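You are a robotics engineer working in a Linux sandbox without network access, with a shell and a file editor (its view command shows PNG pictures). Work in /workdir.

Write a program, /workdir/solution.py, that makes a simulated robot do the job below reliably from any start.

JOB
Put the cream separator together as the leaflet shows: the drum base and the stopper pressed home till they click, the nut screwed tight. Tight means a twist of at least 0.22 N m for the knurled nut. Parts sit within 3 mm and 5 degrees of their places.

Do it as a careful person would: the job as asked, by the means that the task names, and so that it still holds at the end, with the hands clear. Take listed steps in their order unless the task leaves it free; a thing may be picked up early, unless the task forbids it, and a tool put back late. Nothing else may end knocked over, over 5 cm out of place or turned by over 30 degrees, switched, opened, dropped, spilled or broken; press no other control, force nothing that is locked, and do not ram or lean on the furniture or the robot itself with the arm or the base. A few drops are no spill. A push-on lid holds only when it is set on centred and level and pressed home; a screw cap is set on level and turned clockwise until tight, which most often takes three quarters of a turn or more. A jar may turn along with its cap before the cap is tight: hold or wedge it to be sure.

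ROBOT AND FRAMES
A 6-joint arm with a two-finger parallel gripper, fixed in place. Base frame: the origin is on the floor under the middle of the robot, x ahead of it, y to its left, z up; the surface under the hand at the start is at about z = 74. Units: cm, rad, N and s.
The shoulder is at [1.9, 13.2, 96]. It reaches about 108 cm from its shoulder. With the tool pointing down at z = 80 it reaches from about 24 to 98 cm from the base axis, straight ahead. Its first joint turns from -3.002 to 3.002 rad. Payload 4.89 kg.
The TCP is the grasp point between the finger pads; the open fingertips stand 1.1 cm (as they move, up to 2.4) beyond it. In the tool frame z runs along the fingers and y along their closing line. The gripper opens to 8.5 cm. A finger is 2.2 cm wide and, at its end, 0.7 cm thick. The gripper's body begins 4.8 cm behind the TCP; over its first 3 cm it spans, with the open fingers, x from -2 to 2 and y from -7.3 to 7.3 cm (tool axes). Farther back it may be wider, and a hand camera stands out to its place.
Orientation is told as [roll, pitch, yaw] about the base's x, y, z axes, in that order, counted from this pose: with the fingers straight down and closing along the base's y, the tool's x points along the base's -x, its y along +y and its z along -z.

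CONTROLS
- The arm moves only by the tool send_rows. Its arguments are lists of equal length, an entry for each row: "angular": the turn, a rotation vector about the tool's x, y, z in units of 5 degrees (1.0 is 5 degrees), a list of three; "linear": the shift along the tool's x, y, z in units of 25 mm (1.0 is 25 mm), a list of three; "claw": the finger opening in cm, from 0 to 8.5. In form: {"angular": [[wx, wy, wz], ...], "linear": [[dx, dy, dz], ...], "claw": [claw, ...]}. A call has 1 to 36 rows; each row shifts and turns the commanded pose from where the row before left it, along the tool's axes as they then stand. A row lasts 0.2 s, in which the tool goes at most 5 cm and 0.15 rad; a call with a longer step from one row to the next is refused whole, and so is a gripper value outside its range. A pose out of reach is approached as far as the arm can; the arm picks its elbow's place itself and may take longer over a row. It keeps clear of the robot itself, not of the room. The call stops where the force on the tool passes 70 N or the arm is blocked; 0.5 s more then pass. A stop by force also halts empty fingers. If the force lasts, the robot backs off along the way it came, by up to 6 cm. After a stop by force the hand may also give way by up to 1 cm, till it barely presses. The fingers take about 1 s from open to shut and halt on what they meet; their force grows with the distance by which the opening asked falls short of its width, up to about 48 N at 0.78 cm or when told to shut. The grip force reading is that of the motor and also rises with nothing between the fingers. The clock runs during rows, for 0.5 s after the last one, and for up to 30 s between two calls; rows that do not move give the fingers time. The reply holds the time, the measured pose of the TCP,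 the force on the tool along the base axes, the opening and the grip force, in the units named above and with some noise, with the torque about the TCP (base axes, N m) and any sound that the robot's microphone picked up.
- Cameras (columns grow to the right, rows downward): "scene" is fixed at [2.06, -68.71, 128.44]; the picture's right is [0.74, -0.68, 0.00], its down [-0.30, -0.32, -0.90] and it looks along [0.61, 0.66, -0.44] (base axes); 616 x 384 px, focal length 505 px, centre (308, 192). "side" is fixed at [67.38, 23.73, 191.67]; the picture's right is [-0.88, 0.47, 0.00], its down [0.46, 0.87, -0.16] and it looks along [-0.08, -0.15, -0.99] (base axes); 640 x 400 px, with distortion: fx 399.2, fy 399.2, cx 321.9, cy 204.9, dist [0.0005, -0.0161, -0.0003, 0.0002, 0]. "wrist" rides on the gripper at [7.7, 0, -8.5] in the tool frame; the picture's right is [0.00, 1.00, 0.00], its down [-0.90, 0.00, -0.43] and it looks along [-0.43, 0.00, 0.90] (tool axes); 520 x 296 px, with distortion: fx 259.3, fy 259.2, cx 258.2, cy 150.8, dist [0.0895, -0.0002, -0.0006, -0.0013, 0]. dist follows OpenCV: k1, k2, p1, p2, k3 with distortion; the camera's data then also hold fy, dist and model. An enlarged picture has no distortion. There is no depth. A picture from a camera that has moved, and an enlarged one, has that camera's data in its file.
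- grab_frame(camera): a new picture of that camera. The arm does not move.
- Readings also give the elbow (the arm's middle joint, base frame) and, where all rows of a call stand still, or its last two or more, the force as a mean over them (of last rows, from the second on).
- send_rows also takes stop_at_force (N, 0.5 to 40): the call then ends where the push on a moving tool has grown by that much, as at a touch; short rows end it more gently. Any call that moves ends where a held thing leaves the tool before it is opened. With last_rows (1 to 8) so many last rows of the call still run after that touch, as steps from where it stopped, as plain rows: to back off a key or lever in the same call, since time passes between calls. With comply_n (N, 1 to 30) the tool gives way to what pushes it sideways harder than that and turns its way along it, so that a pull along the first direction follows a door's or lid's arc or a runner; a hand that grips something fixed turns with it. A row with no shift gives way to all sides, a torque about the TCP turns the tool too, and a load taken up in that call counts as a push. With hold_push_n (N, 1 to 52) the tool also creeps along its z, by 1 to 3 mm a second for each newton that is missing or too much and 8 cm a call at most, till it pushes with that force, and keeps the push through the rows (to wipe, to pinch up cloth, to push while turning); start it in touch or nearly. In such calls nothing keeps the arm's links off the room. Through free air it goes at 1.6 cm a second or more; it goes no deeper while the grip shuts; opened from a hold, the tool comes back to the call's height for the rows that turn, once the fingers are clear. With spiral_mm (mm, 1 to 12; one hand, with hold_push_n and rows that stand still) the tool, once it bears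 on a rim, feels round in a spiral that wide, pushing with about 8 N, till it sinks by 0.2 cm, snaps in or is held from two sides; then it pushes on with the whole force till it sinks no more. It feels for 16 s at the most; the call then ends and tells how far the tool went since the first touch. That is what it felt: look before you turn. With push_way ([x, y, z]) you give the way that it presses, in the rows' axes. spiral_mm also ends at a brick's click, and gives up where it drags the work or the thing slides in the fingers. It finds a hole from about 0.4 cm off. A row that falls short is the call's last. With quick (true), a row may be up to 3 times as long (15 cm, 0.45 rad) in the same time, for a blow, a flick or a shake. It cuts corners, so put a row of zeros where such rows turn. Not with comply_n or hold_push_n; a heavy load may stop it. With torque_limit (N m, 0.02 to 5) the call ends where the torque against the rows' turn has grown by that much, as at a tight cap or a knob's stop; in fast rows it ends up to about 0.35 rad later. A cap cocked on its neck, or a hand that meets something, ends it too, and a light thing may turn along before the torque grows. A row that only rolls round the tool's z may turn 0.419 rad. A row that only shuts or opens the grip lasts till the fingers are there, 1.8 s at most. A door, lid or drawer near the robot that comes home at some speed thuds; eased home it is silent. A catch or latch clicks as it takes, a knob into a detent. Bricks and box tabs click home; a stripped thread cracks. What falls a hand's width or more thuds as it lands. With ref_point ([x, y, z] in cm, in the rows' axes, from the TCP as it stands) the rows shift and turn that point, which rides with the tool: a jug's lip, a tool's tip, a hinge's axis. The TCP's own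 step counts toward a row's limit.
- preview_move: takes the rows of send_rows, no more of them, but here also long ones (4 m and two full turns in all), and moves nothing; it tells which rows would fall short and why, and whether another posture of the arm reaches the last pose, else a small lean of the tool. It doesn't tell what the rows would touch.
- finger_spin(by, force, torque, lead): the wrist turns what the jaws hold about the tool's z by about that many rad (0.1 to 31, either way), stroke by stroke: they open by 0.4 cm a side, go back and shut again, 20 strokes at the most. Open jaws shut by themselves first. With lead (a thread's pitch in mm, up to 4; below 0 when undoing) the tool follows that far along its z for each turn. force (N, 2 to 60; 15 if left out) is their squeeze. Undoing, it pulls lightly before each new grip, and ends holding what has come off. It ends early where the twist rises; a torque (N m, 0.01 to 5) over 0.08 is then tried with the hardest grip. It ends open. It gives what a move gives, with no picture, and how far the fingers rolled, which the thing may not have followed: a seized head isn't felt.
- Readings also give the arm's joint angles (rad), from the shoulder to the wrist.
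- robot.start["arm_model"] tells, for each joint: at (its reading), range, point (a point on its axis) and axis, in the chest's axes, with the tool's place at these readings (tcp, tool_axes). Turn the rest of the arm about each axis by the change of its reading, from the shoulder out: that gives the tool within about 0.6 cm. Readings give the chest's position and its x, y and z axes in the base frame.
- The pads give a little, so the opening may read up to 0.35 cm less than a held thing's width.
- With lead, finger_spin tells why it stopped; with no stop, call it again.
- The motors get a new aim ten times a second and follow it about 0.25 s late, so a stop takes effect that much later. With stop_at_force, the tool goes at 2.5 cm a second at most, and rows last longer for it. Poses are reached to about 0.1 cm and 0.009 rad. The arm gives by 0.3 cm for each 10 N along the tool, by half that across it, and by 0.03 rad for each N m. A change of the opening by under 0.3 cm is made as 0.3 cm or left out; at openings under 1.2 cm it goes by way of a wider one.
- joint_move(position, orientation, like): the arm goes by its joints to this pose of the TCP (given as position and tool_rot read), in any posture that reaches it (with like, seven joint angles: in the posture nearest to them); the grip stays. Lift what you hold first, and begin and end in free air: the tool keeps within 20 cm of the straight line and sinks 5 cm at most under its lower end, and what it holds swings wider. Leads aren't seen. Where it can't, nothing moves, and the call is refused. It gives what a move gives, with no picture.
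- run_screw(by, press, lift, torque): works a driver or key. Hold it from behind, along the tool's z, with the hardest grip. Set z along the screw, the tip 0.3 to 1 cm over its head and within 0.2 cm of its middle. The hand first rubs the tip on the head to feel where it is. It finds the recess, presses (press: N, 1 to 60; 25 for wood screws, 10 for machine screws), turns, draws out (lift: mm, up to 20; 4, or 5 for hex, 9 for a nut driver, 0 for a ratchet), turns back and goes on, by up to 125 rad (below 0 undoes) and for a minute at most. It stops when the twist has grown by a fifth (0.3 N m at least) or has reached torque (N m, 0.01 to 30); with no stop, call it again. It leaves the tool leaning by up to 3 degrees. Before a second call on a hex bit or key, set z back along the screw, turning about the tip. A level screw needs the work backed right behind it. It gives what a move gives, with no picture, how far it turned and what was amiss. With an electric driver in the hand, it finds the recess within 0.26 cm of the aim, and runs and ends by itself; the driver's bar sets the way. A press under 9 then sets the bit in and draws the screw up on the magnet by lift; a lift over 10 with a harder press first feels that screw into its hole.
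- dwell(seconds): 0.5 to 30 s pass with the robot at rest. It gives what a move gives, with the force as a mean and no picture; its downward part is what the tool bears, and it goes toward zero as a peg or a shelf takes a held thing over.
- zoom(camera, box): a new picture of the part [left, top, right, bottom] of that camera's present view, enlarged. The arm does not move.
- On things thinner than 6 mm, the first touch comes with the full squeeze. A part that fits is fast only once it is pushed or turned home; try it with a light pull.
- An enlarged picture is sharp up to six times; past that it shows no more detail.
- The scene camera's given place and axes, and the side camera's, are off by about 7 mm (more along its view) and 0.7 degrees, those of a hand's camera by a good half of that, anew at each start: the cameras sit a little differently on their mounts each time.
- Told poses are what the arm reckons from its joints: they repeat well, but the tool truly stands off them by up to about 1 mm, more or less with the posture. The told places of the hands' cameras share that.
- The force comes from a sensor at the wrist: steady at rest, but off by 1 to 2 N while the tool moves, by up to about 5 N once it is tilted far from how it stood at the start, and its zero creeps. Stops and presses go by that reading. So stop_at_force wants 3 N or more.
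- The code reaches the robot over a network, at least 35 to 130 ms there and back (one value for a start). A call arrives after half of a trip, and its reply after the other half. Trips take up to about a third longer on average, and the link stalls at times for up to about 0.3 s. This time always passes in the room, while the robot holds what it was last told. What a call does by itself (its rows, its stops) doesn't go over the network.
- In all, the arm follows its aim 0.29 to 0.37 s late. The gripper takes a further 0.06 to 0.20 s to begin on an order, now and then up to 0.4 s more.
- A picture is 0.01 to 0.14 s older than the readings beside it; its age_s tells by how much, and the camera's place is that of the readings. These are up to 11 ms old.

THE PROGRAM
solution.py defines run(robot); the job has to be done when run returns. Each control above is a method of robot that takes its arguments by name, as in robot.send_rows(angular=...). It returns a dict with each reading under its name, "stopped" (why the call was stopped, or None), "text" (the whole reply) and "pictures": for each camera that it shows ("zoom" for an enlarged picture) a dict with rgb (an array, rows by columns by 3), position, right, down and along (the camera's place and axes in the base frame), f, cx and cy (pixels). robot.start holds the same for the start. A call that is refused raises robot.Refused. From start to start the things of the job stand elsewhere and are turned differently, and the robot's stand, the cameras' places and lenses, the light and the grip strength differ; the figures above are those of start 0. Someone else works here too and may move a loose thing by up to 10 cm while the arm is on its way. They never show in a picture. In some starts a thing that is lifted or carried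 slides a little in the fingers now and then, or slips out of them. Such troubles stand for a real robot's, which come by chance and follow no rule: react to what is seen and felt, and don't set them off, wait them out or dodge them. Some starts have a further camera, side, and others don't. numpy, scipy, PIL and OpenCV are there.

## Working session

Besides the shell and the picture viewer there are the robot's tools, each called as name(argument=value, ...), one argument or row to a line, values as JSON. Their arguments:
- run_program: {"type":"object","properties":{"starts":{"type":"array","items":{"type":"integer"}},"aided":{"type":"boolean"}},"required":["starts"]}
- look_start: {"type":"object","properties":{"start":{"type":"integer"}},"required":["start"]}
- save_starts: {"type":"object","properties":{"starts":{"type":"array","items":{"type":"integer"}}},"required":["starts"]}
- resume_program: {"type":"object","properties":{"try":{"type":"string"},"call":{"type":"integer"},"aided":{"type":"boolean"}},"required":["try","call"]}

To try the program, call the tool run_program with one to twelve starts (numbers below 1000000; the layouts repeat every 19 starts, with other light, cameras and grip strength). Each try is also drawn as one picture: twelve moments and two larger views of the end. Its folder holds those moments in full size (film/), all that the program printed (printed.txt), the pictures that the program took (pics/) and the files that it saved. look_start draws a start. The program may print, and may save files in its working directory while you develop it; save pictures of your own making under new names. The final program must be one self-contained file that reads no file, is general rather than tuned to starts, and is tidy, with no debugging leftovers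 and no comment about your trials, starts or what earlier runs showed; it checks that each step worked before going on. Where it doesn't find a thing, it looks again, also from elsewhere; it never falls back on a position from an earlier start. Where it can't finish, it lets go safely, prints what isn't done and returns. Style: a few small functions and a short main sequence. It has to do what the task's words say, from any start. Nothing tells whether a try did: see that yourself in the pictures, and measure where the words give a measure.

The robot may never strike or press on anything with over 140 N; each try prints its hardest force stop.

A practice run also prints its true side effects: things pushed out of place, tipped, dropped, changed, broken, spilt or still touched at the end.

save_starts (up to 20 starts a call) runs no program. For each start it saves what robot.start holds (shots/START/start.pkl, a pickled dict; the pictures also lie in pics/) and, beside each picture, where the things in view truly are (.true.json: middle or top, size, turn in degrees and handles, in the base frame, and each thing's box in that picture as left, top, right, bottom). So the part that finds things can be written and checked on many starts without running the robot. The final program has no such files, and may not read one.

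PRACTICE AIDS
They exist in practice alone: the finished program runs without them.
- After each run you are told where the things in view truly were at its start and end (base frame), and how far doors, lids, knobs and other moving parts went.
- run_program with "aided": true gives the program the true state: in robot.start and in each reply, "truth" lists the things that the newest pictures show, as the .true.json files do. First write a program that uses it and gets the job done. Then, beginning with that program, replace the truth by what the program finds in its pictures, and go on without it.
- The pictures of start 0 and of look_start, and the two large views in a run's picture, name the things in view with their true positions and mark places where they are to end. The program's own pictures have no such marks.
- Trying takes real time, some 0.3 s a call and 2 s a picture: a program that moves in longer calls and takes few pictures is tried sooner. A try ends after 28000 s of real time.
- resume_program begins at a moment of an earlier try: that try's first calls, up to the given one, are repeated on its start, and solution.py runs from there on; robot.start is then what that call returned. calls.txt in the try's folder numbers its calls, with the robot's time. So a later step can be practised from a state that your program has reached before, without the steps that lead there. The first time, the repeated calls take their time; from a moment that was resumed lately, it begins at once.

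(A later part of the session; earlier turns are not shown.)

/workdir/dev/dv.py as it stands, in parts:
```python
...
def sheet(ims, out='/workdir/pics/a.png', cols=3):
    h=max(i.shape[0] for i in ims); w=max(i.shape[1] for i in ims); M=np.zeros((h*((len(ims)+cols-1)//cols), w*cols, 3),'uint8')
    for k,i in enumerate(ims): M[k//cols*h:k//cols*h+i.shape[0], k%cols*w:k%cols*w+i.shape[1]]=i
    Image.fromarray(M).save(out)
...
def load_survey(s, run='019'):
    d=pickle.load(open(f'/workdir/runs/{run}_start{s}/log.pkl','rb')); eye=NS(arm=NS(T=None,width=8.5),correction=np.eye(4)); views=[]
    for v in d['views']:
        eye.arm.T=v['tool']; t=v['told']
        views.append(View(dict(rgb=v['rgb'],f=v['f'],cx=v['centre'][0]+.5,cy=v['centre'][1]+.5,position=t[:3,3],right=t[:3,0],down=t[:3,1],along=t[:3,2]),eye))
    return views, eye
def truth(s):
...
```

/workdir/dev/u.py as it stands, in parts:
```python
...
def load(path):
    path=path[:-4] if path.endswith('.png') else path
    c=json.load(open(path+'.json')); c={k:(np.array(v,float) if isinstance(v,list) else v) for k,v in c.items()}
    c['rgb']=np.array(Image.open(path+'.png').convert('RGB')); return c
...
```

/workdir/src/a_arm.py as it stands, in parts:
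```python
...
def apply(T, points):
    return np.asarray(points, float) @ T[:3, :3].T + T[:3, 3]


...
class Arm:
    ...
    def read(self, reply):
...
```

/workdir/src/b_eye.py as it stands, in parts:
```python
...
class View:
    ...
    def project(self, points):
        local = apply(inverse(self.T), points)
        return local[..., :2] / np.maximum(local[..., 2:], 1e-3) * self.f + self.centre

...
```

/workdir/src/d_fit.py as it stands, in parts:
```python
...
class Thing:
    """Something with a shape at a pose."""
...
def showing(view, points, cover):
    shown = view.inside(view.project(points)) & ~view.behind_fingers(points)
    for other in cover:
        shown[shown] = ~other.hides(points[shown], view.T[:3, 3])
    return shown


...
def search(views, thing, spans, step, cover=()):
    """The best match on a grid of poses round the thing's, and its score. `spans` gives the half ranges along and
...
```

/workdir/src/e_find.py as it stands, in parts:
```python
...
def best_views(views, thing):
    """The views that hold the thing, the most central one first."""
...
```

```bash
cd /workdir; cat src/b_eye.py src/c_shapes.py
```

```text
# ---------------------------------------------------------------- camera

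class View:
    """An undistorted picture of the wrist camera."""

    def __init__(self, picture, eye):
        self.eye, self.rgb, self.f = eye, picture["rgb"], picture["f"]
        self.centre = np.array([picture["cx"], picture["cy"]]) - 0.5
        self.told = camera_pose(picture)
        self.tool, self.width = eye.arm.T, eye.arm.width
        smooth = cv2.GaussianBlur(np.sqrt(self.rgb.astype(np.float32) / 255), (0, 0), 0.8)
        self.gradient = [cv2.Sobel(smooth, cv2.CV_32F, *order) / 8 for order in ((1, 0), (0, 1))]
        self.cache = {}

    @property
    def T(self):
        return self.told @ self.eye.correction

    def project(self, points):
        local = apply(inverse(self.T), points)
        return local[..., :2] / np.maximum(local[..., 2:], 1e-3) * self.f + self.centre

    def pixels_per_cm(self, point):
        return self.f / np.linalg.norm(point - self.T[:3, 3])

    def inside(self, uv, margin=2):
        return np.all((uv > margin) & (uv < np.array(self.rgb.shape[1::-1]) - 1 - margin), axis=-1)

    def trace(self, points, tangents):
        """Pixels and picture normals of points on edges."""
        uv = self.project(points)
        along = unit(self.project(points + 0.01 * tangents) - uv)
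        return uv, along[..., ::-1] * [1, -1]

    def contrast(self, uv, normals):
        """Strength of the edge with the given normal at each pixel (rows of pixels, one normal a row)."""
        gx, gy = (cv2.remap(g, uv.astype(np.float32), None, cv2.INTER_LINEAR) for g in self.gradient)
        nx, ny = normals[:, None, :1], normals[:, None, 1:]
        return np.maximum(np.linalg.norm(gx * nx + gy * ny, axis=-1) - np.linalg.norm(gy * nx - gx * ny, axis=-1), 0)

    def edge_offsets(self, uv, normals, reach):
        """How far along each normal the nearest clear edge lies; NaN where there is none."""
        t = np.arange(-reach - 0.5, reach + 0.6, 0.5)
        strength = self.contrast(uv[:, None] + t[:, None] * normals[:, None], normals)
        low, mid, high = strength[:, :-2], strength[:, 1:-1], strength[:, 2:]
        peaks = (mid >= low) & (mid > high) & (mid > 0.006)
        rows, best = np.arange(len(uv)), (peaks * np.sqrt(mid) * (1 - 0.6 * (t[1:-1] / t[-1]) ** 2)).argmax(1)
        low, mid, high = low[rows, best], mid[rows, best], high[rows, best]
        offsets = t[best + 1] + 0.25 * (low - high) / np.minimum(low - 2 * mid + high, -1e-9)
        return np.where(peaks[rows, best], offsets, np.nan)

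    def edge_maps(self, slack):
        """Thin edges sorted into eight directions, each spread over `slack` pixels."""
        if slack not in self.cache:
            gx, gy = self.gradient
            xx, yy, xy = (gx * gx).sum(2), (gy * gy).sum(2), (gx * gy).sum(2)
            angle, size = 0.5 * np.arctan2(2 * xy, xx - yy), np.sqrt(np.hypot(xx - yy, 2 * xy))
            v, u = np.indices(size.shape, dtype=np.float32)
            beside = [cv2.remap(size, u + s * np.cos(angle), v + s * np.sin(angle), cv2.INTER_LINEAR) for s in (-1, 1)]
            strength = np.clip(size / 0.02 - 0.2, 0, 1) * (size >= np.maximum(*beside))
            spread = np.ones((2 * slack + 1,) * 2, np.uint8)
            self.cache[slack] = np.stack([cv2.GaussianBlur(cv2.dilate(
                strength * (np.cos(2 * angle - k * np.pi / 4) > 0.75), spread), (0, 0), 0.7 * slack) for k in range(8)])
            self.cache[slack][:, [0, -1]] = self.cache[slack][:, :, [0, -1]] = 0
        return self.cache[slack]

    def edge_scores(self, points, tangents, shifts, step):
        """For each shift (rows) and point (columns), how well an edge there lies on one of the picture."""
        maps = self.edge_maps(max(1, int(round(0.5 * step * self.pixels_per_cm(points.mean(0))))))
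        normals = self.trace(points, tangents)[1]
        bins = np.round(np.arctan2(normals[:, 1], normals[:, 0]) * 8 / np.pi).astype(int) % 8
        back = inverse(self.T)
        x, y, z = np.float32(apply(back, points).T[:, None]) + np.float32(back[:3, :3] @ shifts.T)[..., None]
        v, u = (np.int32(self.f * q / z + (c + 0.5)).clip(0, n - 1) for q, c, n in zip((y, x), self.centre[::-1], maps.shape[1:]))
        return maps[bins, v, u]

    def tint(self, colour):
        """The pixels of a colour, judged against the wood of the table."""
        if colour not in self.cache:
            red, green, blue = np.log(cv2.GaussianBlur(self.rgb.astype(np.float32), (0, 0), 0.7) + 4).transpose(2, 0, 1)
            warm, sunny = red - green, green - blue
            wood = (warm > 0.1) & (warm < 0.45) & (sunny > 0.03) & (sunny < 0.45)
            light = green - np.median(green[wood] if wood.mean() > 0.05 else green)
            self.cache.update(
                blue=(warm < -0.12) & (sunny < -0.2), red=(warm > 0.42) & (sunny < 0.2), yellow=(sunny > 0.45) & (sunny - warm > 0.3),
                pale=(np.abs(warm) < 0.13) & (np.abs(sunny + 0.02) < 0.2) & (light > -0.25), dark=(light < -0.25) & (np.abs(warm + sunny) < 0.45))
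        return self.cache[colour]

    def share_of(self, colour, points):
        """The share of the points that show in this colour."""
        uv = self.project(points)
        u, v = np.round(uv[self.inside(uv)]).astype(int).T
        return self.tint(colour)[v, u].sum() / max(len(u), 1)

    def behind_fingers(self, points):
        """Which points the gripper hides."""
        eye, local = apply(inverse(self.tool), self.T[:3, 3]), apply(inverse(self.tool), points)
        hidden = np.zeros(len(points), bool)
        for x in np.linspace(-1.3, 1.3, 6):
            part = (x - eye[0]) / np.minimum(local[:, 0] - eye[0], -1e-6)
            at = eye + part[:, None] * (local - eye)
            back, out = tip_reach(self.width) - at[:, 2], np.abs(at[:, 1]) - self.width / 2
            hidden |= (part < 1) & (back > -0.15) & (out > -0.08) & (out < np.interp(back, [1.2, 1.8, 4, 6], [0.9, 1.7, 2.4, 7]))
        return hidden


def camera_pose(picture):
    T = pose(picture["position"])
    T[:3, :3] = Rotation.from_matrix(np.array([picture["right"], picture["down"], picture["along"]]).T).as_matrix()
    return T


class Eye:
    """The wrist camera, with the correction of its told mounting."""

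    def __init__(self, arm):
        self.arm, self.lens = arm, arm.robot.start["pictures"]["wrist"]
        self.size = np.array(self.lens["rgb"].shape[1::-1])
        self.mount = inverse(arm.T) @ camera_pose(self.lens)
        self.correction = np.eye(4)

    def zoom(self, box):
        reply = self.arm.robot.zoom(camera="wrist", box=[int(round(b)) for b in box])
        return View(reply["pictures"]["zoom"], self)

    def close_up(self, points):
        """The largest sharp picture that holds the points."""
        local = apply(inverse(self.arm.T @ self.mount @ self.correction), points)
        uv = local[:, :2] / np.maximum(local[:, 2:], 1) * self.lens["f"] + [self.lens["cx"], self.lens["cy"]]
        low, high = np.clip(uv.min(0), 0, self.size), np.clip(uv.max(0), 0, self.size)
        span = self.size * np.clip(((high - low) / self.size).max(), 1 / 6, 1)
        corner = np.clip((low + high - span) / 2, 0, self.size - span)
        return self.zoom(np.r_[corner, corner + span])

    def wide(self):
        """The part of the picture that the fingers leave free."""
        return self.zoom(np.r_[0.2, 0, 0.8, 0.6] * np.tile(self.size, 2))

    def aimed(self, target, distance, yaw, slant):
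        """The tool pose that puts the target in the middle of the wide picture, seen at a slant from the vertical."""
        sight = self.mount[:3, :3] @ unit(np.array([0, -0.24, 1]))
        T = tool_pose((0, 0, 0), yaw, np.arctan2(-sight[0], sight[2]) - slant)
        return shifted(T, target - apply(T, self.mount[:3, 3] + distance * sight))


# ---------------------------------------------------------------- the parts' shapes

class Shape:
    """A turned part. `outline` lists its section as (radius, height) from the foot; corners marked with a third
    number show as edges: 1 for a circle, 2 for the flank up to the next corner, 3 for both."""

    CELL, PAD = 0.025, 10

    def __init__(self, colour, outline, wires=(), tube=None):
        self.section = np.array([corner[:2] for corner in outline], float)
        marks = [corner[2] if len(corner) > 2 else 0 for corner in outline]
        self.circles = self.section[[m in (1, 3) for m in marks]]
        self.flanks = [self.section[i:i + 2] for i, m in enumerate(marks) if m in (2, 3)]
        self.colour, self.wires, self.tube = colour, wires, tube
        self.radius, self.height = self.section.max(0)
        self.middle, self.bound = np.array([0, 0, self.height / 2]), np.hypot(self.radius, self.height / 2)
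        self.skin = np.concatenate([ring(r, z, int(6 + 3 * r))[0] for a, b in zip(self.section, self.section[1:])
                                    for r, z in np.linspace(a, b, int(np.linalg.norm(b - a) / 0.7) + 3)[1:-1]])
        solid = np.zeros(np.int_((np.array([self.height, self.radius]) + 2 * self.PAD) / self.CELL), np.uint8)
        cv2.fillPoly(solid, [np.round((self.section * [side, 1] + self.PAD) / self.CELL).astype(np.int32) for side in (-1, 1)], 1)
        self.field = self.CELL * (cv2.distanceTransform(1 - solid, cv2.DIST_L2, 5) - cv2.distanceTransform(solid, cv2.DIST_L2, 5))

    def depth(self, across, height):
        rows, columns = (np.int_((v + self.PAD) / self.CELL + 0.5).clip(0, n - 1) for v, n in zip((height, across), self.field.shape))
        return self.field[rows, columns]

    def distance(self, points):
        """Distance from the part's surface, below zero inside; the points are in the part's frame."""
        gap = self.depth(np.hypot(points[..., 0], points[..., 1]), points[..., 2])
        return np.minimum(gap, self.tube[0].distance(apply(inverse(self.tube[1]), points))) if self.tube else gap

    def hides(self, points, eye):
        """Which points the part covers, seen from the eye; all in the part's frame."""
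        sight = unit(eye - points)
        nearest = ((self.middle - points) * sight).sum(1)
        near = np.linalg.norm(points + np.maximum(nearest, 0)[:, None] * sight - self.middle, axis=1) < self.bound
        steps = np.maximum(nearest[near] - self.bound, 0.12)[:, None] + np.arange(0, 2 * self.bound, 0.1)
        near[near] = (self.distance(points[near, None] + sight[near, None] * steps[..., None]) < -0.06).any(1)
        return near

    def edges(self, eye):
        """Points and tangents of the edges that show from the eye, in the part's frame."""
        lines = [ring(r, z, int(np.clip(20 * r, 28, 90))) for r, z in self.circles]
        lines += [segment(*wire) for wire in self.wires]
        for (r0, z0), (r1, z1) in self.flanks:
            cosine = (r0 + (eye[2] - z0) * (r1 - r0) / (z1 - z0)) / max(np.hypot(*eye[:2]), 1e-6)
            for side in (-1, 1) if abs(cosine) < 0.95 else ():
                angle = np.arctan2(eye[1], eye[0]) + side * np.arccos(cosine)
                lines.append(segment(*[(r * np.cos(angle), r * np.sin(angle), z) for r, z in ((r0, z0), (r1, z1))]))
        if self.tube:
            tube, T = self.tube
            points, tangents = tube.edges(apply(inverse(T), eye))
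            lines.append((apply(T, points), tangents @ T[:3, :3].T))
        points, tangents = (np.concatenate(column) for column in zip(*lines))
        shown = ~self.hides(points, eye)
        return points[shown], tangents[shown]

    def hull(self, margin=0.0):
        """Points round the part, in its frame."""
        points = [ring(r + margin, z, 12)[0] for r, z in self.section]
        return np.concatenate(points + ([apply(self.tube[1], self.tube[0].hull(margin))] if self.tube else []))


class Leaflet(Shape):
    """The leaning board. Its frame lies at the middle of its foot, with x pointing behind it."""

    def __init__(self, width=42.0, back=15.0, top=26.5):
        corners = [(0, -width / 2, 0.5), (0, width / 2, 0.5), (back, width / 2, top), (back, -width / 2, top)]
        super().__init__("pale", [(0, 0), (back, 0), (0, top)], wires=list(zip(corners, corners[1:] + corners[:1])))
        self.width, self.middle = width, np.mean(corners, 0)
        self.bound = np.linalg.norm(self.middle - corners[0])
        self.skin = np.linspace(np.linspace(*corners[:2], 12), np.linspace(*corners[:1:-1], 12), 9).reshape(-1, 3)

    def distance(self, points):
        return np.maximum(self.depth(self.radius - points[..., 0], points[..., 2] - 0.3), np.abs(points[..., 1]) - self.width / 2)


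def ring(radius, z, count):
    angle = np.linspace(0, 2 * np.pi, count, endpoint=False)
    return (np.c_[radius * np.cos(angle), radius * np.sin(angle), np.full(count, z)],
            np.c_[-np.sin(angle), np.cos(angle), np.zeros(count)])


def segment(a, b, spacing=0.15):
    a, b = np.array(a, float), np.array(b, float)
    count = int(np.clip(np.linalg.norm(b - a) / spacing, 3, 40))
    return np.linspace(a, b, count + 2)[1:-1], np.tile(unit(b - a), (count, 1))


def spout(colour, shoulder, bore, length, outlet):
    pipe = Shape(colour, [(0, 0), (bore, 0, 2), (bore, length, 1), (0, length)])
    return Shape(colour, [(5.1, 0), (5.39, 0, 3), (5.39, shoulder, 1), (4.99, shoulder), (4.99, shoulder + 0.6, 1),
                  (4.78, shoulder + 0.79, 1), (4.47, shoulder + 0.79, 1), (4.47, shoulder - 0.2), (4.26, shoulder - 0.4, 1),
                  (4.26, shoulder - 0.6), (5.1, shoulder - 0.6)], tube=(pipe, pose((5.4, 0, outlet), 0, np.radians(96))))


LUGS = [wire for s in (-1, 1) for wire in (((-1.15, 7 * s, 0.35), (-1.15, 8.75 * s, 0.35)), ((1.15, 7 * s, 0.35), (1.15, 8.75 * s, 0.35)),
                                           ((-1.15, 8.75 * s, 0.35), (1.15, 8.75 * s, 0.35)))]
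HOUSING = [(0, 0), (6.8, 0), (6.75, 1.5), (5.65, 7.3), (5.4, 7.7), (4.99, 7.7), (4.99, 8.36, 1), (4.78, 8.55, 1), (4.47, 8.55, 1),
           (4.47, 7.7), (0.8, 7.7), (0.8, 8.25, 1), (0.5, 8.25), (0.5, 9.88), (0.34, 10.05, 1), (0, 10.05)]
SHAPES = {
    "leaflet": Leaflet(),
    "housing": Shape("pale", HOUSING),
    "drum base": Shape("pale", [(0, 0), (3.8, 0), (3.79, 1.58, 1), (3.59, 1.58, 1), (3.48, 1.35), (3.48, 0.57, 1), (2.6, 0.57), (2.59, 0.76, 1),
                        (1.25, 2.44, 1), (0.9, 2.44, 2), (0.9, 7.67), (0.69, 7.88, 1), (0, 7.88)]),
    "sealing ring": Shape("dark", [(2.94, 0, 1), (3.39, 0, 1), (3.39, 0.35, 1), (2.94, 0.35, 1)]),
    "cone disc": Shape("pale", [(2.7, 0), (2.87, 0.05, 3), (1.4, 2, 1), (0.95, 2, 1), (0.95, 1.75), (1.3, 1.75)]),
    "top disc": Shape("pale", [(2.7, 0), (2.87, 0.05, 3), (1.4, 1.92, 3), (1.4, 2.79, 1), (0.95, 2.79, 1), (0.95, 1.75), (1.3, 1.75)]),
    "hood": Shape("pale", [(3.1, 0), (3.4, 0, 2), (3.39, 2.79, 3), (1.8, 4.9, 3), (1.8, 6, 1), (0.95, 6, 1), (0.95, 4.8), (3.1, 2.5)]),
    "nut": Shape("yellow", [(0.91, 0), (1.68, 0, 3), (1.68, 1.24, 1), (0.91, 1.24, 1)]),
    "skim milk spout": spout("blue", 4.97, 0.95, 6.0, 3.43),
    "cream spout": spout("pale", 3.39, 0.9, 4.5, 1.78),
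    "float chamber": Shape("red", [(0, 0), (5.39, 0, 3), (5.38, 3.79, 1), (5.15, 3.79), (5.05, 3.68, 1), (5.05, 1.32), (2.9, 1.32), (2.9, 1.88, 1),
                            (2.7, 1.88), (2.5, 1.33, 1), (0.48, 1.31, 1), (0, 1.31)]),
    "float": Shape("yellow", [(0, 0), (2.4, 0.12, 3), (2.39, 1.42, 1), (2.24, 1.57, 1), (0, 1.57)]),
    "milk bowl": Shape("pale", [(0, 0), (5, 0), (5.4, 1), (7.97, 3.9), (7.97, 6.99, 1), (7.61, 6.98, 1), (7.61, 4, 1), (5.18, 1.2, 1), (1.09, 1.2),
                        (1.09, 2.81, 1), (0.75, 2.82, 1), (0.62, 2.6), (0.62, 0.5), (0, 0.5)]),
    "stopper": Shape("dark", [(0, 0), (0.35, 0, 1), (0.55, 0.2, 2), (0.55, 6.2), (0.85, 6.2, 1), (1.15, 6.5, 2), (1.15, 8), (0.95, 8.2, 1), (0, 8.2)]),
}
LUGGED_HOUSING = Shape("pale", [corner[:2] for corner in HOUSING], wires=LUGS)
```

```bash
cd /workdir; cat src/d_fit.py src/e_find.py; echo ------; cat dev/dv.py dev/t5.py dev/hook.py dev/e9.py; echo -----
```

```text
# ---------------------------------------------------------------- fitting a shape to pictures

class Thing:
    """Something with a shape at a pose."""

    def __init__(self, name, T):
        self.name, self.shape, self.T = name, SHAPES[name], T

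    def moved(self, T):
        return Thing(self.name, T)

    @property
    def middle(self):
        return apply(self.T, self.shape.middle)

    def distance(self, points):
        return self.shape.distance(apply(inverse(self.T), points))

    def hides(self, points, eye):
        back = inverse(self.T)
        return self.shape.hides(apply(back, points), apply(back, eye))


def showing(view, points, cover):
    shown = view.inside(view.project(points)) & ~view.behind_fingers(points)
    for other in cover:
        shown[shown] = ~other.hides(points[shown], view.T[:3, 3])
    return shown


def visible_edges(view, thing, cover):
    """Points and tangents of the edges that show in the view. `cover` lists the things that may hide them."""
    points, tangents = thing.shape.edges(apply(inverse(thing.T), view.T[:3, 3]))
    points, tangents = apply(thing.T, points), tangents @ thing.T[:3, :3].T
    shown = showing(view, points, cover)
    return points[shown], tangents[shown]


def colour_match(view, thing, cover=()):
    points = apply(thing.T, thing.shape.skin)
    return view.share_of(thing.shape.colour, points[showing(view, points, [thing, *cover])])


def search(views, thing, spans, step, cover=()):
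    """The best match on a grid of poses round the thing's, and its score. `spans` gives the half ranges along and
    about the base's axes."""
    frame = pose(thing.middle)
    edges = [(view, *visible_edges(view, thing, cover)) for view in views]
    edges = [(view, points - frame[:3, 3], tangents) for view, points, tangents in edges if len(points) > 15]
    if not edges:
        return thing, 0.0
    spread = np.concatenate([points for _, points, _ in edges])
    every = len(spread) // 150 + 1
    steps = [step] * 3 + [step / np.percentile(np.linalg.norm(np.cross(spread, axis), axis=1), 80) for axis in np.eye(3)]
    axes = [np.linspace(-span, span, 2 * int(np.ceil(span / s)) + 1) for span, s in zip(spans, steps)]
    shifts, turns = (np.stack(np.meshgrid(*part), -1).reshape(-1, 3) for part in (axes[:3], axes[3:]))
    scores = np.array([np.hstack([view.edge_scores(apply(frame @ turn, points[::every]), apply(turn, tangents[::every]), shifts, step)
                                  for view, points, tangents in edges]).mean(1)
                       for turn in (nudge(np.r_[0, 0, 0, turn]) for turn in turns)])
    turn, shift = np.unravel_index(scores.argmax(), scores.shape)
    return thing.moved(frame @ nudge(np.r_[shifts[shift], turns[turn]]) @ inverse(frame) @ thing.T), scores.max()


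def fit(views, thing, freedom, cover=(), reaches=(0.14, 0.08, 0.05)):
    """Draws the thing's edges onto the pictures' edges. `freedom` tells how far its pose may be off along and about the
    base's axes. Returns the thing at its new pose and the share of its edges that was found."""
    frame, total, share = pose(thing.middle), np.zeros(6), 0.0
    prior = np.diag(1 / np.maximum(freedom, 1e-6) ** 2)
    for reach in reaches:
        slopes, gaps, slack = [], [], []
        for view in views:
            points, tangents = visible_edges(view, thing, cover)
            if len(points) > 15:
                scale = view.pixels_per_cm(thing.middle)
                uv, normals = view.trace(points, tangents)
                pull = np.stack([((view.project(points + 0.01 * axis) - uv) * normals).sum(1) / 0.01 for axis in np.eye(3)], 1)
                slopes.append(np.c_[pull, np.cross(points - frame[:3, 3], pull)])
                gaps.append(view.edge_offsets(uv, normals, max(2, round(reach * scale))))
                slack.append(np.full(len(points), max(0.7, 0.4 * reaches[-1] * scale)))
        if not gaps:
            return thing, 0.0
        slopes, gaps, slack = map(np.concatenate, (slopes, gaps, slack))
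        found, step = np.isfinite(gaps), np.zeros(6)
        slopes, gaps, slack = slopes[found], gaps[found], slack[found]
        for width in (3, 2, 1, 1, 0.7, 0.7):
            weights = 0.2 / slack ** 2 / (1 + ((gaps - slopes @ step) / (width * slack)) ** 2) ** 2
            step = np.linalg.solve(slopes.T * weights @ slopes + prior, slopes.T * weights @ gaps - prior @ total)
        thing, total = thing.moved(frame @ nudge(step) @ inverse(frame) @ thing.T), total + step
        share = np.sum(np.abs(gaps - slopes @ step) < slack) / len(found)
    return thing, share


# ---------------------------------------------------------------- finding things on the table

TILE = 6.0
ON_PEG, ON_RAILS = 2.14, 1.68
STOPPER_LYING = pose((0, 0, 0.86), 0, np.radians(84.5)) @ pose(-SHAPES["stopper"].middle)
RESTS = {"cone disc": [pose((0, 0, ON_PEG)), pose()], "top disc": [pose((0, 0, ON_PEG)), pose()],
         "sealing ring": [pose((0, 0, ON_RAILS)), pose()], "stopper": [STOPPER_LYING]}


def best_views(views, thing):
    """The views that hold the thing, the most central one first."""
    def off_centre(view):
        size = np.array(view.rgb.shape[1::-1])
        room = size / 2 - min(thing.shape.bound, 8) * view.pixels_per_cm(thing.middle) * 0.6
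        return np.max(np.abs(view.project(thing.middle) - size / 2) / np.maximum(room, 1))
    return [view for view in sorted(views, key=off_centre) if off_centre(view) < 1.25]


def coloured_area(view, thing):
    """How many square cm of the thing's colour show round it."""
    scale = view.pixels_per_cm(thing.middle)
    low, high = (np.int_(view.project(thing.middle) + side * (thing.shape.bound + TILE / 2) * scale).clip(0) for side in (-1, 1))
    return view.tint(thing.shape.colour)[low[1]:high[1], low[0]:high[0]].sum() / scale ** 2


def sightings(views, name, places, cover=(), rests=None):
    """Where the part seems to be near these places, as (score, thing)."""
    found = []
    for rest in rests or RESTS.get(name, [pose()]):
        lying = abs(rest[2, 2]) < 0.95
        for place in places:
            thing = Thing(name, pose(place) @ rest)
            seen = best_views(views, thing)[:1]
            if not seen or coloured_area(seen[0], thing) < 3:
                continue
            thing, score = search(seen, thing, (TILE / 2, TILE / 2, 0, 0, 0, np.pi * lying), 0.3, cover)
            if score < 0.3 or colour_match(seen[0], thing, cover) < 0.15:
                continue
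            if thing.shape.tube:
                thing = search(seen, thing, (0, 0, 0, 0, 0, np.pi), 0.2, cover)[0]
            seen = best_views(views, thing)[:1]
            if seen:
                thing, share = fit(seen, thing, (0.5, 0.5, 0.3, 0.005, 0.005, 0.1 * (lying or bool(thing.shape.tube))), cover, (0.3, 0.2, 0.1))
                found.append((share, thing, score, colour_match(seen[0], thing, cover)))
    return sorted(found, key=lambda sighting: -sighting[0])
------
"""offline helpers"""
import pickle, sys, glob, time
from types import SimpleNamespace as NS
from PIL import Image
for f in sorted(glob.glob('/workdir/src/[a-y]_*.py')): exec(compile(open(f).read(), f, 'exec'))
def mkview(pic, T, width, corr=None):
    eye = NS(arm=NS(T=T, width=width), correction=np.eye(4) if corr is None else corr)
    return View(pic, eye)
def draw(view, things, scale=2, gamma=0.8, cover=()):
    im = cv2.resize((255*(view.rgb/255.)**gamma).astype('uint8'), None, fx=scale, fy=scale, interpolation=cv2.INTER_CUBIC)
    for th in things:
        p, t = visible_edges(view, th, cover)
        if not len(p): continue
        uv, n = view.trace(p, t); off = view.edge_offsets(uv, n, 3); tol=max(.7,.02*view.pixels_per_cm(th.middle))
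        for q, o in zip(uv, off): cv2.circle(im, tuple(np.round((q+.5)*scale-.5).astype(int).tolist()), 1, (0,255,0) if abs(o) < tol else (255,0,255), -1)
    return im
def sheet(ims, out='/workdir/pics/a.png', cols=3):
    h=max(i.shape[0] for i in ims); w=max(i.shape[1] for i in ims); M=np.zeros((h*((len(ims)+cols-1)//cols), w*cols, 3),'uint8')
    for k,i in enumerate(ims): M[k//cols*h:k//cols*h+i.shape[0], k%cols*w:k%cols*w+i.shape[1]]=i
    Image.fromarray(M).save(out)
def ps(T): return np.r_[T[:3,3], np.degrees(T[:2,2]), np.degrees(heading(T))].round(2).tolist()
import json
TN={'drum hood':'hood','yellow float':'float'}
def true_pose(t):
    n=TN.get(t['name'],t['name']); yaw=np.radians(t['yaw']); c=np.array(t['centre'],float); c[2]=t['foot_top_z'][0]
    off={'skim milk spout':3.0,'cream spout':2.25}.get(n,0); c[:2]-=off*np.array([np.cos(yaw),np.sin(yaw)])
    return n,pose(c,yaw)
def start_view(s):
    d=pickle.load(open(f'/workdir/shots/{s}/start.pkl','rb')); p=dict(d['pictures']['wrist'])
    K=np.array([[p['f'],0,p['cx']],[0,p['fy'],p['cy']],[0,0,1]]); p['rgb']=cv2.undistort(p['rgb'],K,p['dist'])
    return mkview(p,tool_pose(d['position'],*d['tool_rot'][::-1]),8.5),[true_pose(t) for t in json.load(open(f'/workdir/shots/{s}/pics/000_wrist.true.json'))['things']]
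def load_survey(s, run='019'):
    d=pickle.load(open(f'/workdir/runs/{run}_start{s}/log.pkl','rb')); eye=NS(arm=NS(T=None,width=8.5),correction=np.eye(4)); views=[]
    for v in d['views']:
        eye.arm.T=v['tool']; t=v['told']
        views.append(View(dict(rgb=v['rgb'],f=v['f'],cx=v['centre'][0]+.5,cy=v['centre'][1]+.5,position=t[:3,3],right=t[:3,0],down=t[:3,1],along=t[:3,2]),eye))
    return views, eye
def truth(s):
    out=[]
    for cam in ('side','scene','wrist'):
        try: ts=json.load(open(f'/workdir/shots/{s}/pics/000_{cam}.true.json'))['things']
        except Exception: continue
        for t in ts:
            n,T=true_pose(t)
            if not any(n==m and apart(T,U)<1 for m,U in out): out.append((n,T))
    return out
exec(open('dev/dv.py').read())
places=[(x,y,74) for x in np.arange(33,106,6) for y in np.arange(-63,66,6)]
for s in map(int,sys.argv[1:]):
    v,_=load_survey(s); tr=truth(s); print('start',s)
    for n in SHAPES:
        if n=='leaflet': continue
        t0=time.time(); f=sightings(v,n,places); out=[]; seen=[]
        for sh,th,sc,cm in f:
            if any(np.linalg.norm((th.middle-o.middle)[:2])<1.5 for o in seen): continue
            seen.append(th); near=[m for m,T in tr if apart(T,th.T)<1.2]
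            out.append('%s%.2f/%.2f/%.1f'%('*' if n in near else (near[0][:4]+':' if near else '(%d,%d)'%tuple(th.middle[:2])),sh,sc,cm))
        print(' %-8s %.1fs'%(n[:8],time.time()-t0),' '.join(out[:10 if n=='cone disc' else 4]))


# ---- dev hooks
import pickle, time
from PIL import Image
_N = [0]
def ps(T): return np.r_[T[:3,3], np.degrees(T[:2,2]), np.degrees(heading(T))].round(2).tolist()
def snap(tag, view, items=(), scale=1):
    im = cv2.resize((255*(view.rgb/255.)**0.8).astype('uint8'), None, fx=scale, fy=scale, interpolation=cv2.INTER_CUBIC)
    for it in items:
        p, t = visible_edges(view, it[0], it[1], it[2] if len(it) > 2 else ())
        if not len(p): continue
        uv, n = view.trace(p, t); off = view.edge_offsets(uv, n, 3); tol=max(.7,.02*pixels_per_cm(view,it[1]))
        for q, o in zip(uv, off): cv2.circle(im, tuple(np.round((q+.5)*scale-.5).astype(int).tolist()), 1, (0,255,0) if abs(o) < tol else (255,0,255), -1)
    _N[0] += 1
    cv2.putText(im, '%d %s' % (_N[0], tag), (4, 16), 0, 0.5, (255, 255, 0), 1)
    Image.fromarray(im).save('d%03d.jpg' % _N[0], quality=88)
def say(arm, tag):
    r = arm.reply
    print(tag, 'at', r['position'], 'F', r['force'], 'M', r['wrist_torque'], 'w', r['width'], 'g', r['grip_force'], 'stop', (r['stopped'] or '')[:60], '|', [l for l in r['text'].split('\n') if not l.split(':')[0] in ('t','position','tool_rot','force','wrist_torque','width','grip_force','joint angles','elbow','chest position','chest axes','mean force') and not l.startswith('joints allow') and not l.startswith('stopped in')])


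def survey_views(arm, eye, table):
    views = []
    for row, x in enumerate((45, 68, 90)):
        for y in (48, 16, -16, -48)[::(-1) ** row]:
            target = np.array([x, y, table]); bearing = np.arctan2(y, x - arm.shoulder[0]) * 0.7
            poses = [eye.aimed(target, 56, bearing, np.radians(slant)) for slant in (0, 8, -8, 16, -16, 24, 32, 40)]
            T = next((T for T in poses if arm.posture(T).ok), None)
            if T is None: print('skip', x, y); continue
            arm.move(T, step=4.5); views.append(eye.wide())
    return views
def dump(v): return dict(rgb=v.rgb, f=v.f, centre=v.centre, told=v.told, tool=v.tool, width=v.width)
def run(robot):
    arm = Arm(robot); eye = Eye(arm)
    arm.move(shifted(arm.T, (0, 0, max(0, 112 - arm.T[2,3]))))
    views = survey_views(arm, eye, 74)
    pickle.dump(dict(start={k: v for k, v in robot.start.items() if k != 'pictures'}, wrist=robot.start['pictures']['wrist'], views=[dump(v) for v in views]), open('log.pkl', 'wb'))
-----
```

```bash
cd /workdir; cat dev/e8.py; ls shots/0 shots/0/pics; python3 -c "
import json
for t in json.load(open('shots/0/pics/000_side.true.json'))['things']: print(t)
" | cut -c1-400
```

```text
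Grip = lambda offset, height, low, width, opening, claw=0, tilt=0: SimpleNamespace(**locals())
GRIPS = {
    "drum base": Grip(0, 6.9, 5.9, 1.8, 4.5),
    "sealing ring": Grip(3.14, 0.17, -0.15, 0.45, 1.7, tilt=np.radians(42)),
    "cone disc": Grip(0, 0.03, -0.4, 5.5, 6.9),
    "top disc": Grip(0, 0.03, -0.4, 5.5, 6.9),
    "hood": Grip(0, 5.5, 5.05, 3.6, 5.5),
    "nut": Grip(0, 0.7, 0.25, 3.36, 5.3),
    "skim milk spout": Grip(4.67, 5.4, 5.1, 0.6, 1.8),
    "cream spout": Grip(4.67, 3.82, 3.52, 0.6, 1.8),
    "float chamber": Grip(5.16, 3.1, 2.3, 0.45, 1.8),
    "float": Grip(0, 1.1, 0.75, 4.8, 6.5),
    "milk bowl": Grip(7.75, 6, 5, 0.44, 2),
}
def grasp(name, azimuth, tilt=None):
    g = GRIPS[name]; tilt = g.tilt if tilt is None else tilt
    rise, t = g.height - g.low, max(abs(tilt), 1e-6); sign = 1 if tilt >= 0 else -1
    middle = min(rise / np.sin(t), 2.2) / np.cos(t) / 2 - rise * np.tan(t)
    return pose(yaw=azimuth) @ tool_pose((sign * middle, g.offset, g.low), 0, tilt) @ pose((sign * 1.1, 0, -tip_reach(g.width)))
LEVEL = np.array([.5,.5,.1,.01,.01,0.])
def look(eye, name, T, freedom=LEVEL, spans=(.5,.5,0,0,0,0), cover=(), frame=None, tag=''):
    sh = SHAPES[name]; v = eye.close_up(apply(T, sh.hull(0.8)))
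    T1 = search(v, sh, T, spans, 0.12, frame, cover)
    T1, share = fit([v], sh, T1, freedom, frame, cover)
    snap(tag+name, v, [(sh, T1, cover)])
    print(tag, name, ps(T1), round(share,2), twist(inverse(T)@T1)[:3].round(2).tolist())
    return T1
def up(T, z): return shifted(T, (0,0,z-T[2,3]))
def pick(arm, eye, name, T, azimuth, high=97):
    g = GRIPS[name]; G = T @ grasp(name, azimuth); arm.claw = g.opening
    arm.move(up(arm.aim, max(high, arm.aim[2,3])), up(G, high), shifted(G, (0,0,6)) if not g.tilt else G @ pose((0,0,-6)))
    T = look(eye, name, T, LEVEL + [0,0,0,0,0,.1*('spout' in name)], tag='pick '); T = pose(T[:3,3], heading(T)); G = T @ grasp(name, azimuth)
    arm.settle(shifted(G, (0,0,3)))
    arm.feel(G, 6) and print('touched'); arm.grip(g.claw); print('w', arm.width)
    held = inverse(arm.T) @ T
    arm.move(shifted(arm.aim, (0,0,4)), step=1)
    return inhand(arm, eye, name, held)
def inhand(arm, eye, name, held):
    T = look(eye, name, arm.T @ held, np.array([.3,.3,.3,.1,.1,.1 if 'spout' in name else 0]), (.24,.24,.24,0,0,0), tag='held ')
    return inverse(arm.T) @ T
def shot(arm, eye, tag):
    v = eye.zoom([0,0,520,296]); snap(tag, v)
def side(robot, tag, box=(200,120,300,250)):
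    _N[0] += 1; Image.fromarray(robot.zoom(camera='scene', box=list(box))['pictures']['zoom']['rgb']).save('d%03d.jpg' % _N[0])
CORR = nudge(np.array([-0.227,0.436,-0.428,0.0038,-0.0019,-0.0025]))

def resumed(robot):
    st = pickle.load(open('/workdir/shots/0/start.pkl','rb')); now = robot.start
    robot.start = st; arm = Arm(robot); eye = Eye(arm); eye.correction = CORR
    arm.read(robot.dwell(seconds=0.5)); arm.aim = arm.T; arm.claw = min(arm.width, 8.5)
    return arm, eye
shots/0:
pics
start.pkl

shots/0/pics:
000_scene.json
000_scene.png
000_scene.true.json
000_side.json
000_side.png
000_side.true.json
000_wrist.json
000_wrist.png
000_wrist.true.json
{'name': 'sealing ring', 'centre': [59.7, 40.6, 75.9], 'size': [6.8, 6.8, 0.4], 'yaw': -94.0, 'tilt': 0, 'foot_top_z': [75.7, 76.0], 'box': [363, 303, 388, 328]}
{'name': 'cone disc', 'centre': [40.4, 47.1, 77.1], 'size': [5.8, 5.5, 2.0], 'yaw': -91.0, 'tilt': 0, 'foot_top_z': [76.1, 78.1], 'box': [436, 292, 457, 313]}
{'name': 'cone disc', 'centre': [40.2, 38.6, 77.1], 'size': [5.8, 5.5, 2.0], 'yaw': -91.0, 'tilt': 0, 'foot_top_z': [76.1, 78.1], 'box': [421, 265, 441, 285]}
{'name': 'cone disc', 'centre': [40.0, 30.1, 77.1], 'size': [5.8, 5.5, 2.0], 'yaw': -91.0, 'tilt': 0, 'foot_top_z': [76.1, 78.1], 'box': [407, 238, 426, 258]}
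{'name': 'cone disc', 'centre': [39.9, 21.6, 77.1], 'size': [5.8, 5.5, 2.0], 'yaw': -91.0, 'tilt': 0, 'foot_top_z': [76.1, 78.1], 'box': [393, 212, 412, 232]}
{'name': 'cone disc', 'centre': [48.9, 46.9, 77.1], 'size': [5.8, 5.5, 2.0], 'yaw': -91.0, 'tilt': 0, 'foot_top_z': [76.1, 78.1], 'box': [409, 306, 431, 327]}
{'name': 'cone disc', 'centre': [48.7, 38.4, 77.1], 'size': [5.8, 5.5, 2.0], 'yaw': -91.0, 'tilt': 0, 'foot_top_z': [76.1, 78.1], 'box': [395, 278, 415, 299]}
{'name': 'cone disc', 'centre': [48.5, 29.9, 77.1], 'size': [5.8, 5.5, 2.0], 'yaw': -91.0, 'tilt': 0, 'foot_top_z': [76.1, 78.1], 'box': [381, 252, 401, 272]}
{'name': 'top disc', 'centre': [48.4, 21.4, 77.5], 'size': [5.8, 5.5, 2.8], 'yaw': -91.0, 'tilt': 0, 'foot_top_z': [76.1, 78.9], 'box': [367, 225, 387, 245]}
{'name': 'drum hood', 'centre': [69.4, 23.4, 77.0], 'size': [6.8, 6.8, 6.0], 'yaw': -169.0, 'tilt': 0, 'foot_top_z': [74.0, 80.0], 'box': [303, 265, 327, 289]}
{'name': 'skim milk spout', 'centre': [43.9, -10.1, 76.9], 'size': [16.8, 10.8, 5.8], 'yaw': 91.0, 'tilt': 0, 'foot_top_z': [74.0, 79.8], 'box': [315, 107, 354, 160]}
{'name': 'cream spout', 'centre': [49.0, -28.0, 76.1], 'size': [15.3, 10.8, 4.2], 'yaw': 180.0, 'tilt': 0, 'foot_top_z': [74.0, 78.2], 'box': [271, 79, 319, 117]}
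{'name': 'float chamber', 'centre': [68.1, -1.3, 75.9], 'size': [10.8, 10.8, 3.8], 'yaw': -83.0, 'tilt': 0, 'foot_top_z': [74.0, 77.8], 'box': [260, 180, 298, 218]}
{'name': 'yellow float', 'centre': [67.5, 15.0, 74.8], 'size': [4.8, 4.8, 1.6], 'yaw': 91.0, 'tilt': 0, 'foot_top_z': [74.0, 75.6], 'box': [299, 239, 316, 255]}
{'name': 'milk bowl', 'centre': [76.3, -30.3, 77.5], 'size': [16.0, 16.0, 7.0], 'yaw': -106.0, 'tilt': 0, 'foot_top_z': [74.0, 81.0], 'box': [180, 96, 237, 152]}
{'name': 'drum base', 'centre': [58.7, 15.6, 77.9], 'size': [7.6, 7.6, 7.9], 'yaw': 100.0, 'tilt': 0, 'foot_top_z': [74.0, 81.9], 'box': [322, 222, 348, 248]}
```

View /workdir/start0/pics/000_scene.png

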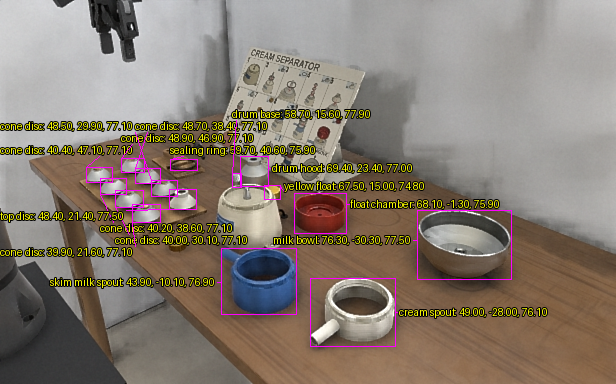

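View /workdir/start0/pics/000_side.png

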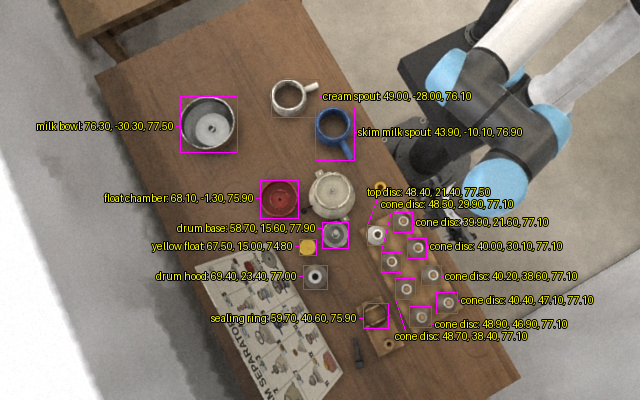

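```bash
cd /workdir; cat > /tmp/v.py <<'E'
exec(open('dev/dv.py').read())
v,_=load_survey(int(sys.argv[1])); print([x.rgb.shape for x in v][:2], v[0].f)
sheet([x.rgb for x in v], cols=4)
E
python3 /tmp/v.py 4
```

```text
[(295, 520, 3), (295, 520, 3)] 441.0
```

View /workdir/pics/a.png

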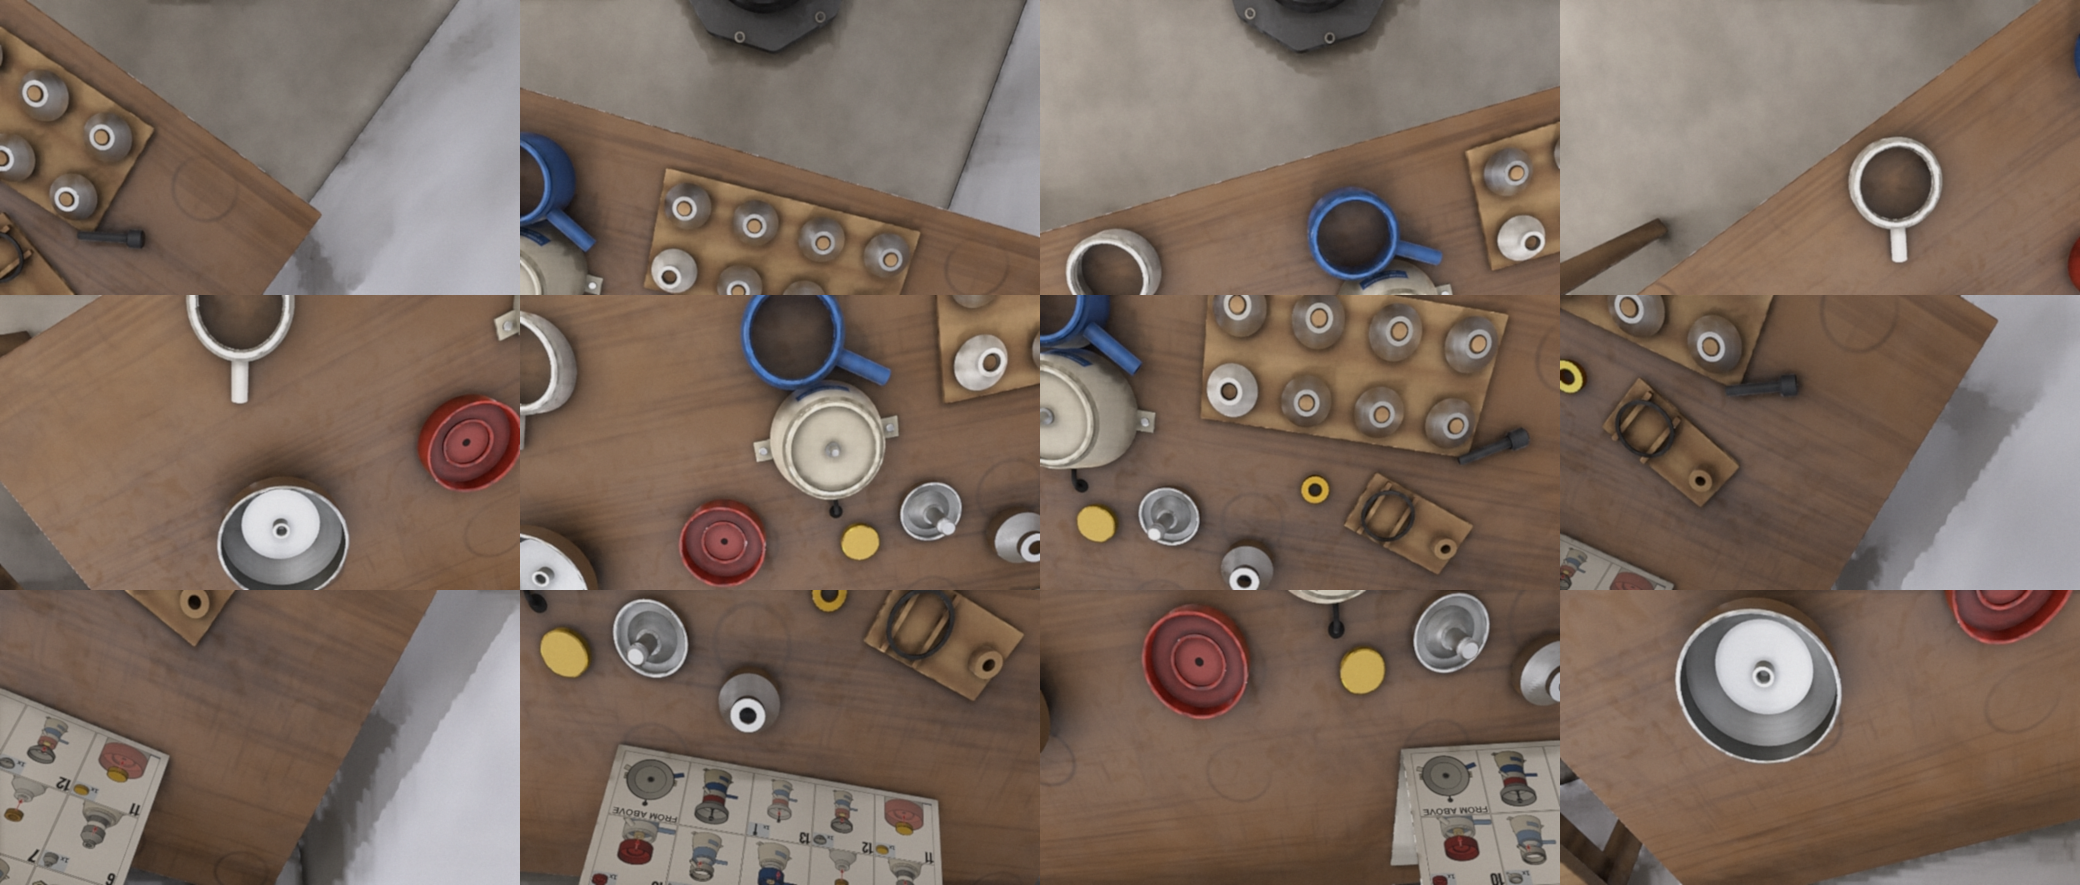

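```bash
cd /workdir; cat > /tmp/v.py <<'E'
exec(open('dev/dv.py').read())
for s in (0,1,2,3,4,5,6,8,12,17):
    v,_=load_survey(s); tr=truth(s); out=[]
    for n,T in tr:
        if n not in ('cone disc','top disc','cream spout'): continue
        th=Thing(n,T); b=best_views(v,th)[:1]
        if not b: continue
        th,_=search(b,th,(1,1,0,0,0,0),.2); view=b[0]
        red, green, blue = np.log(cv2.GaussianBlur(view.rgb.astype(np.float32), (0, 0), 0.7) + 4).transpose(2, 0, 1)
        warm, sunny = red - green, green - blue
        wood = (warm > 0.1) & (warm < 0.45) & (sunny > 0.03) & (sunny < 0.45)
        p=apply(th.T,th.shape.skin); p=p[showing(view,p,[th])]
        u,w=np.round(view.project(p)).astype(int).T
        l=green[w,u]-np.median(green[wood])
        out.append('%s %.2f/%.2f'%(n[:3],*np.percentile(l,[25,50])))
    print(s,'wood',np.exp(np.median(green[wood])).round(),' '.join(out))
E
python3 /tmp/v.py
```

```text
0 wood 106.0 con -0.09/-0.01 con -0.02/0.08 con 0.03/0.08 con -0.04/0.05 con -0.14/-0.04 con -0.08/0.07 con -0.08/0.05 top 0.46/0.55 cre -0.03/0.33
1 wood 120.0 con -0.09/-0.01 con -0.04/0.05 con -0.00/0.07 con -0.04/0.04 con -0.19/-0.01 con -0.07/0.10 con -0.05/0.04 top 0.43/0.60 cre 0.20/0.42
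2 wood 108.0 con -0.13/-0.00 con 0.03/0.09 con 0.04/0.13 con -0.00/0.12 con -0.14/-0.07 con -0.07/0.06 con -0.02/0.11 top 0.47/0.60 cre 0.25/0.46
3 wood 91.0 con -0.06/0.07 con 0.03/0.13 con -0.03/0.10 con -0.05/0.07 con -0.16/0.08 con -0.08/0.07 con -0.05/0.09 top 0.44/0.56 cre 0.11/0.40
4 wood 109.0 con -0.13/0.04 con -0.04/0.07 con -0.10/-0.01 con -0.08/0.04 con -0.13/0.03 con -0.05/0.07 con -0.07/0.02 top 0.47/0.59 cre 0.18/0.42
5 wood 96.0 con -0.07/0.01 con -0.05/0.07 con -0.04/0.05 con -0.06/0.02 con -0.19/0.02 con -0.06/0.11 con -0.09/0.04 top 0.43/0.58 cre 0.09/0.42
6 wood 105.0 con -0.06/0.04 con 0.06/0.13 con 0.00/0.07 con -0.03/0.07 con -0.16/0.05 con -0.08/0.11 con -0.01/0.08 top 0.47/0.60 cre 0.24/0.49
8 wood 117.0 con -0.06/0.04 con -0.04/0.05 con -0.01/0.11 con -0.04/0.11 con -0.13/0.06 con -0.04/0.06 con -0.05/0.06 top 0.46/0.63 cre 0.18/0.37
12 wood 89.0 con -0.09/0.05 con -0.03/0.08 con -0.03/0.06 con -0.06/0.01 con -0.19/0.06 con -0.05/0.05 con -0.07/0.05 top 0.53/0.68 cre 0.07/0.40
17 wood 107.0 con -0.12/0.05 con -0.07/0.05 con -0.04/0.08 con -0.04/0.02 con -0.17/0.02 con -0.10/-0.00 con -0.11/0.04 top 0.48/0.59 cre 0.18/0.35
```

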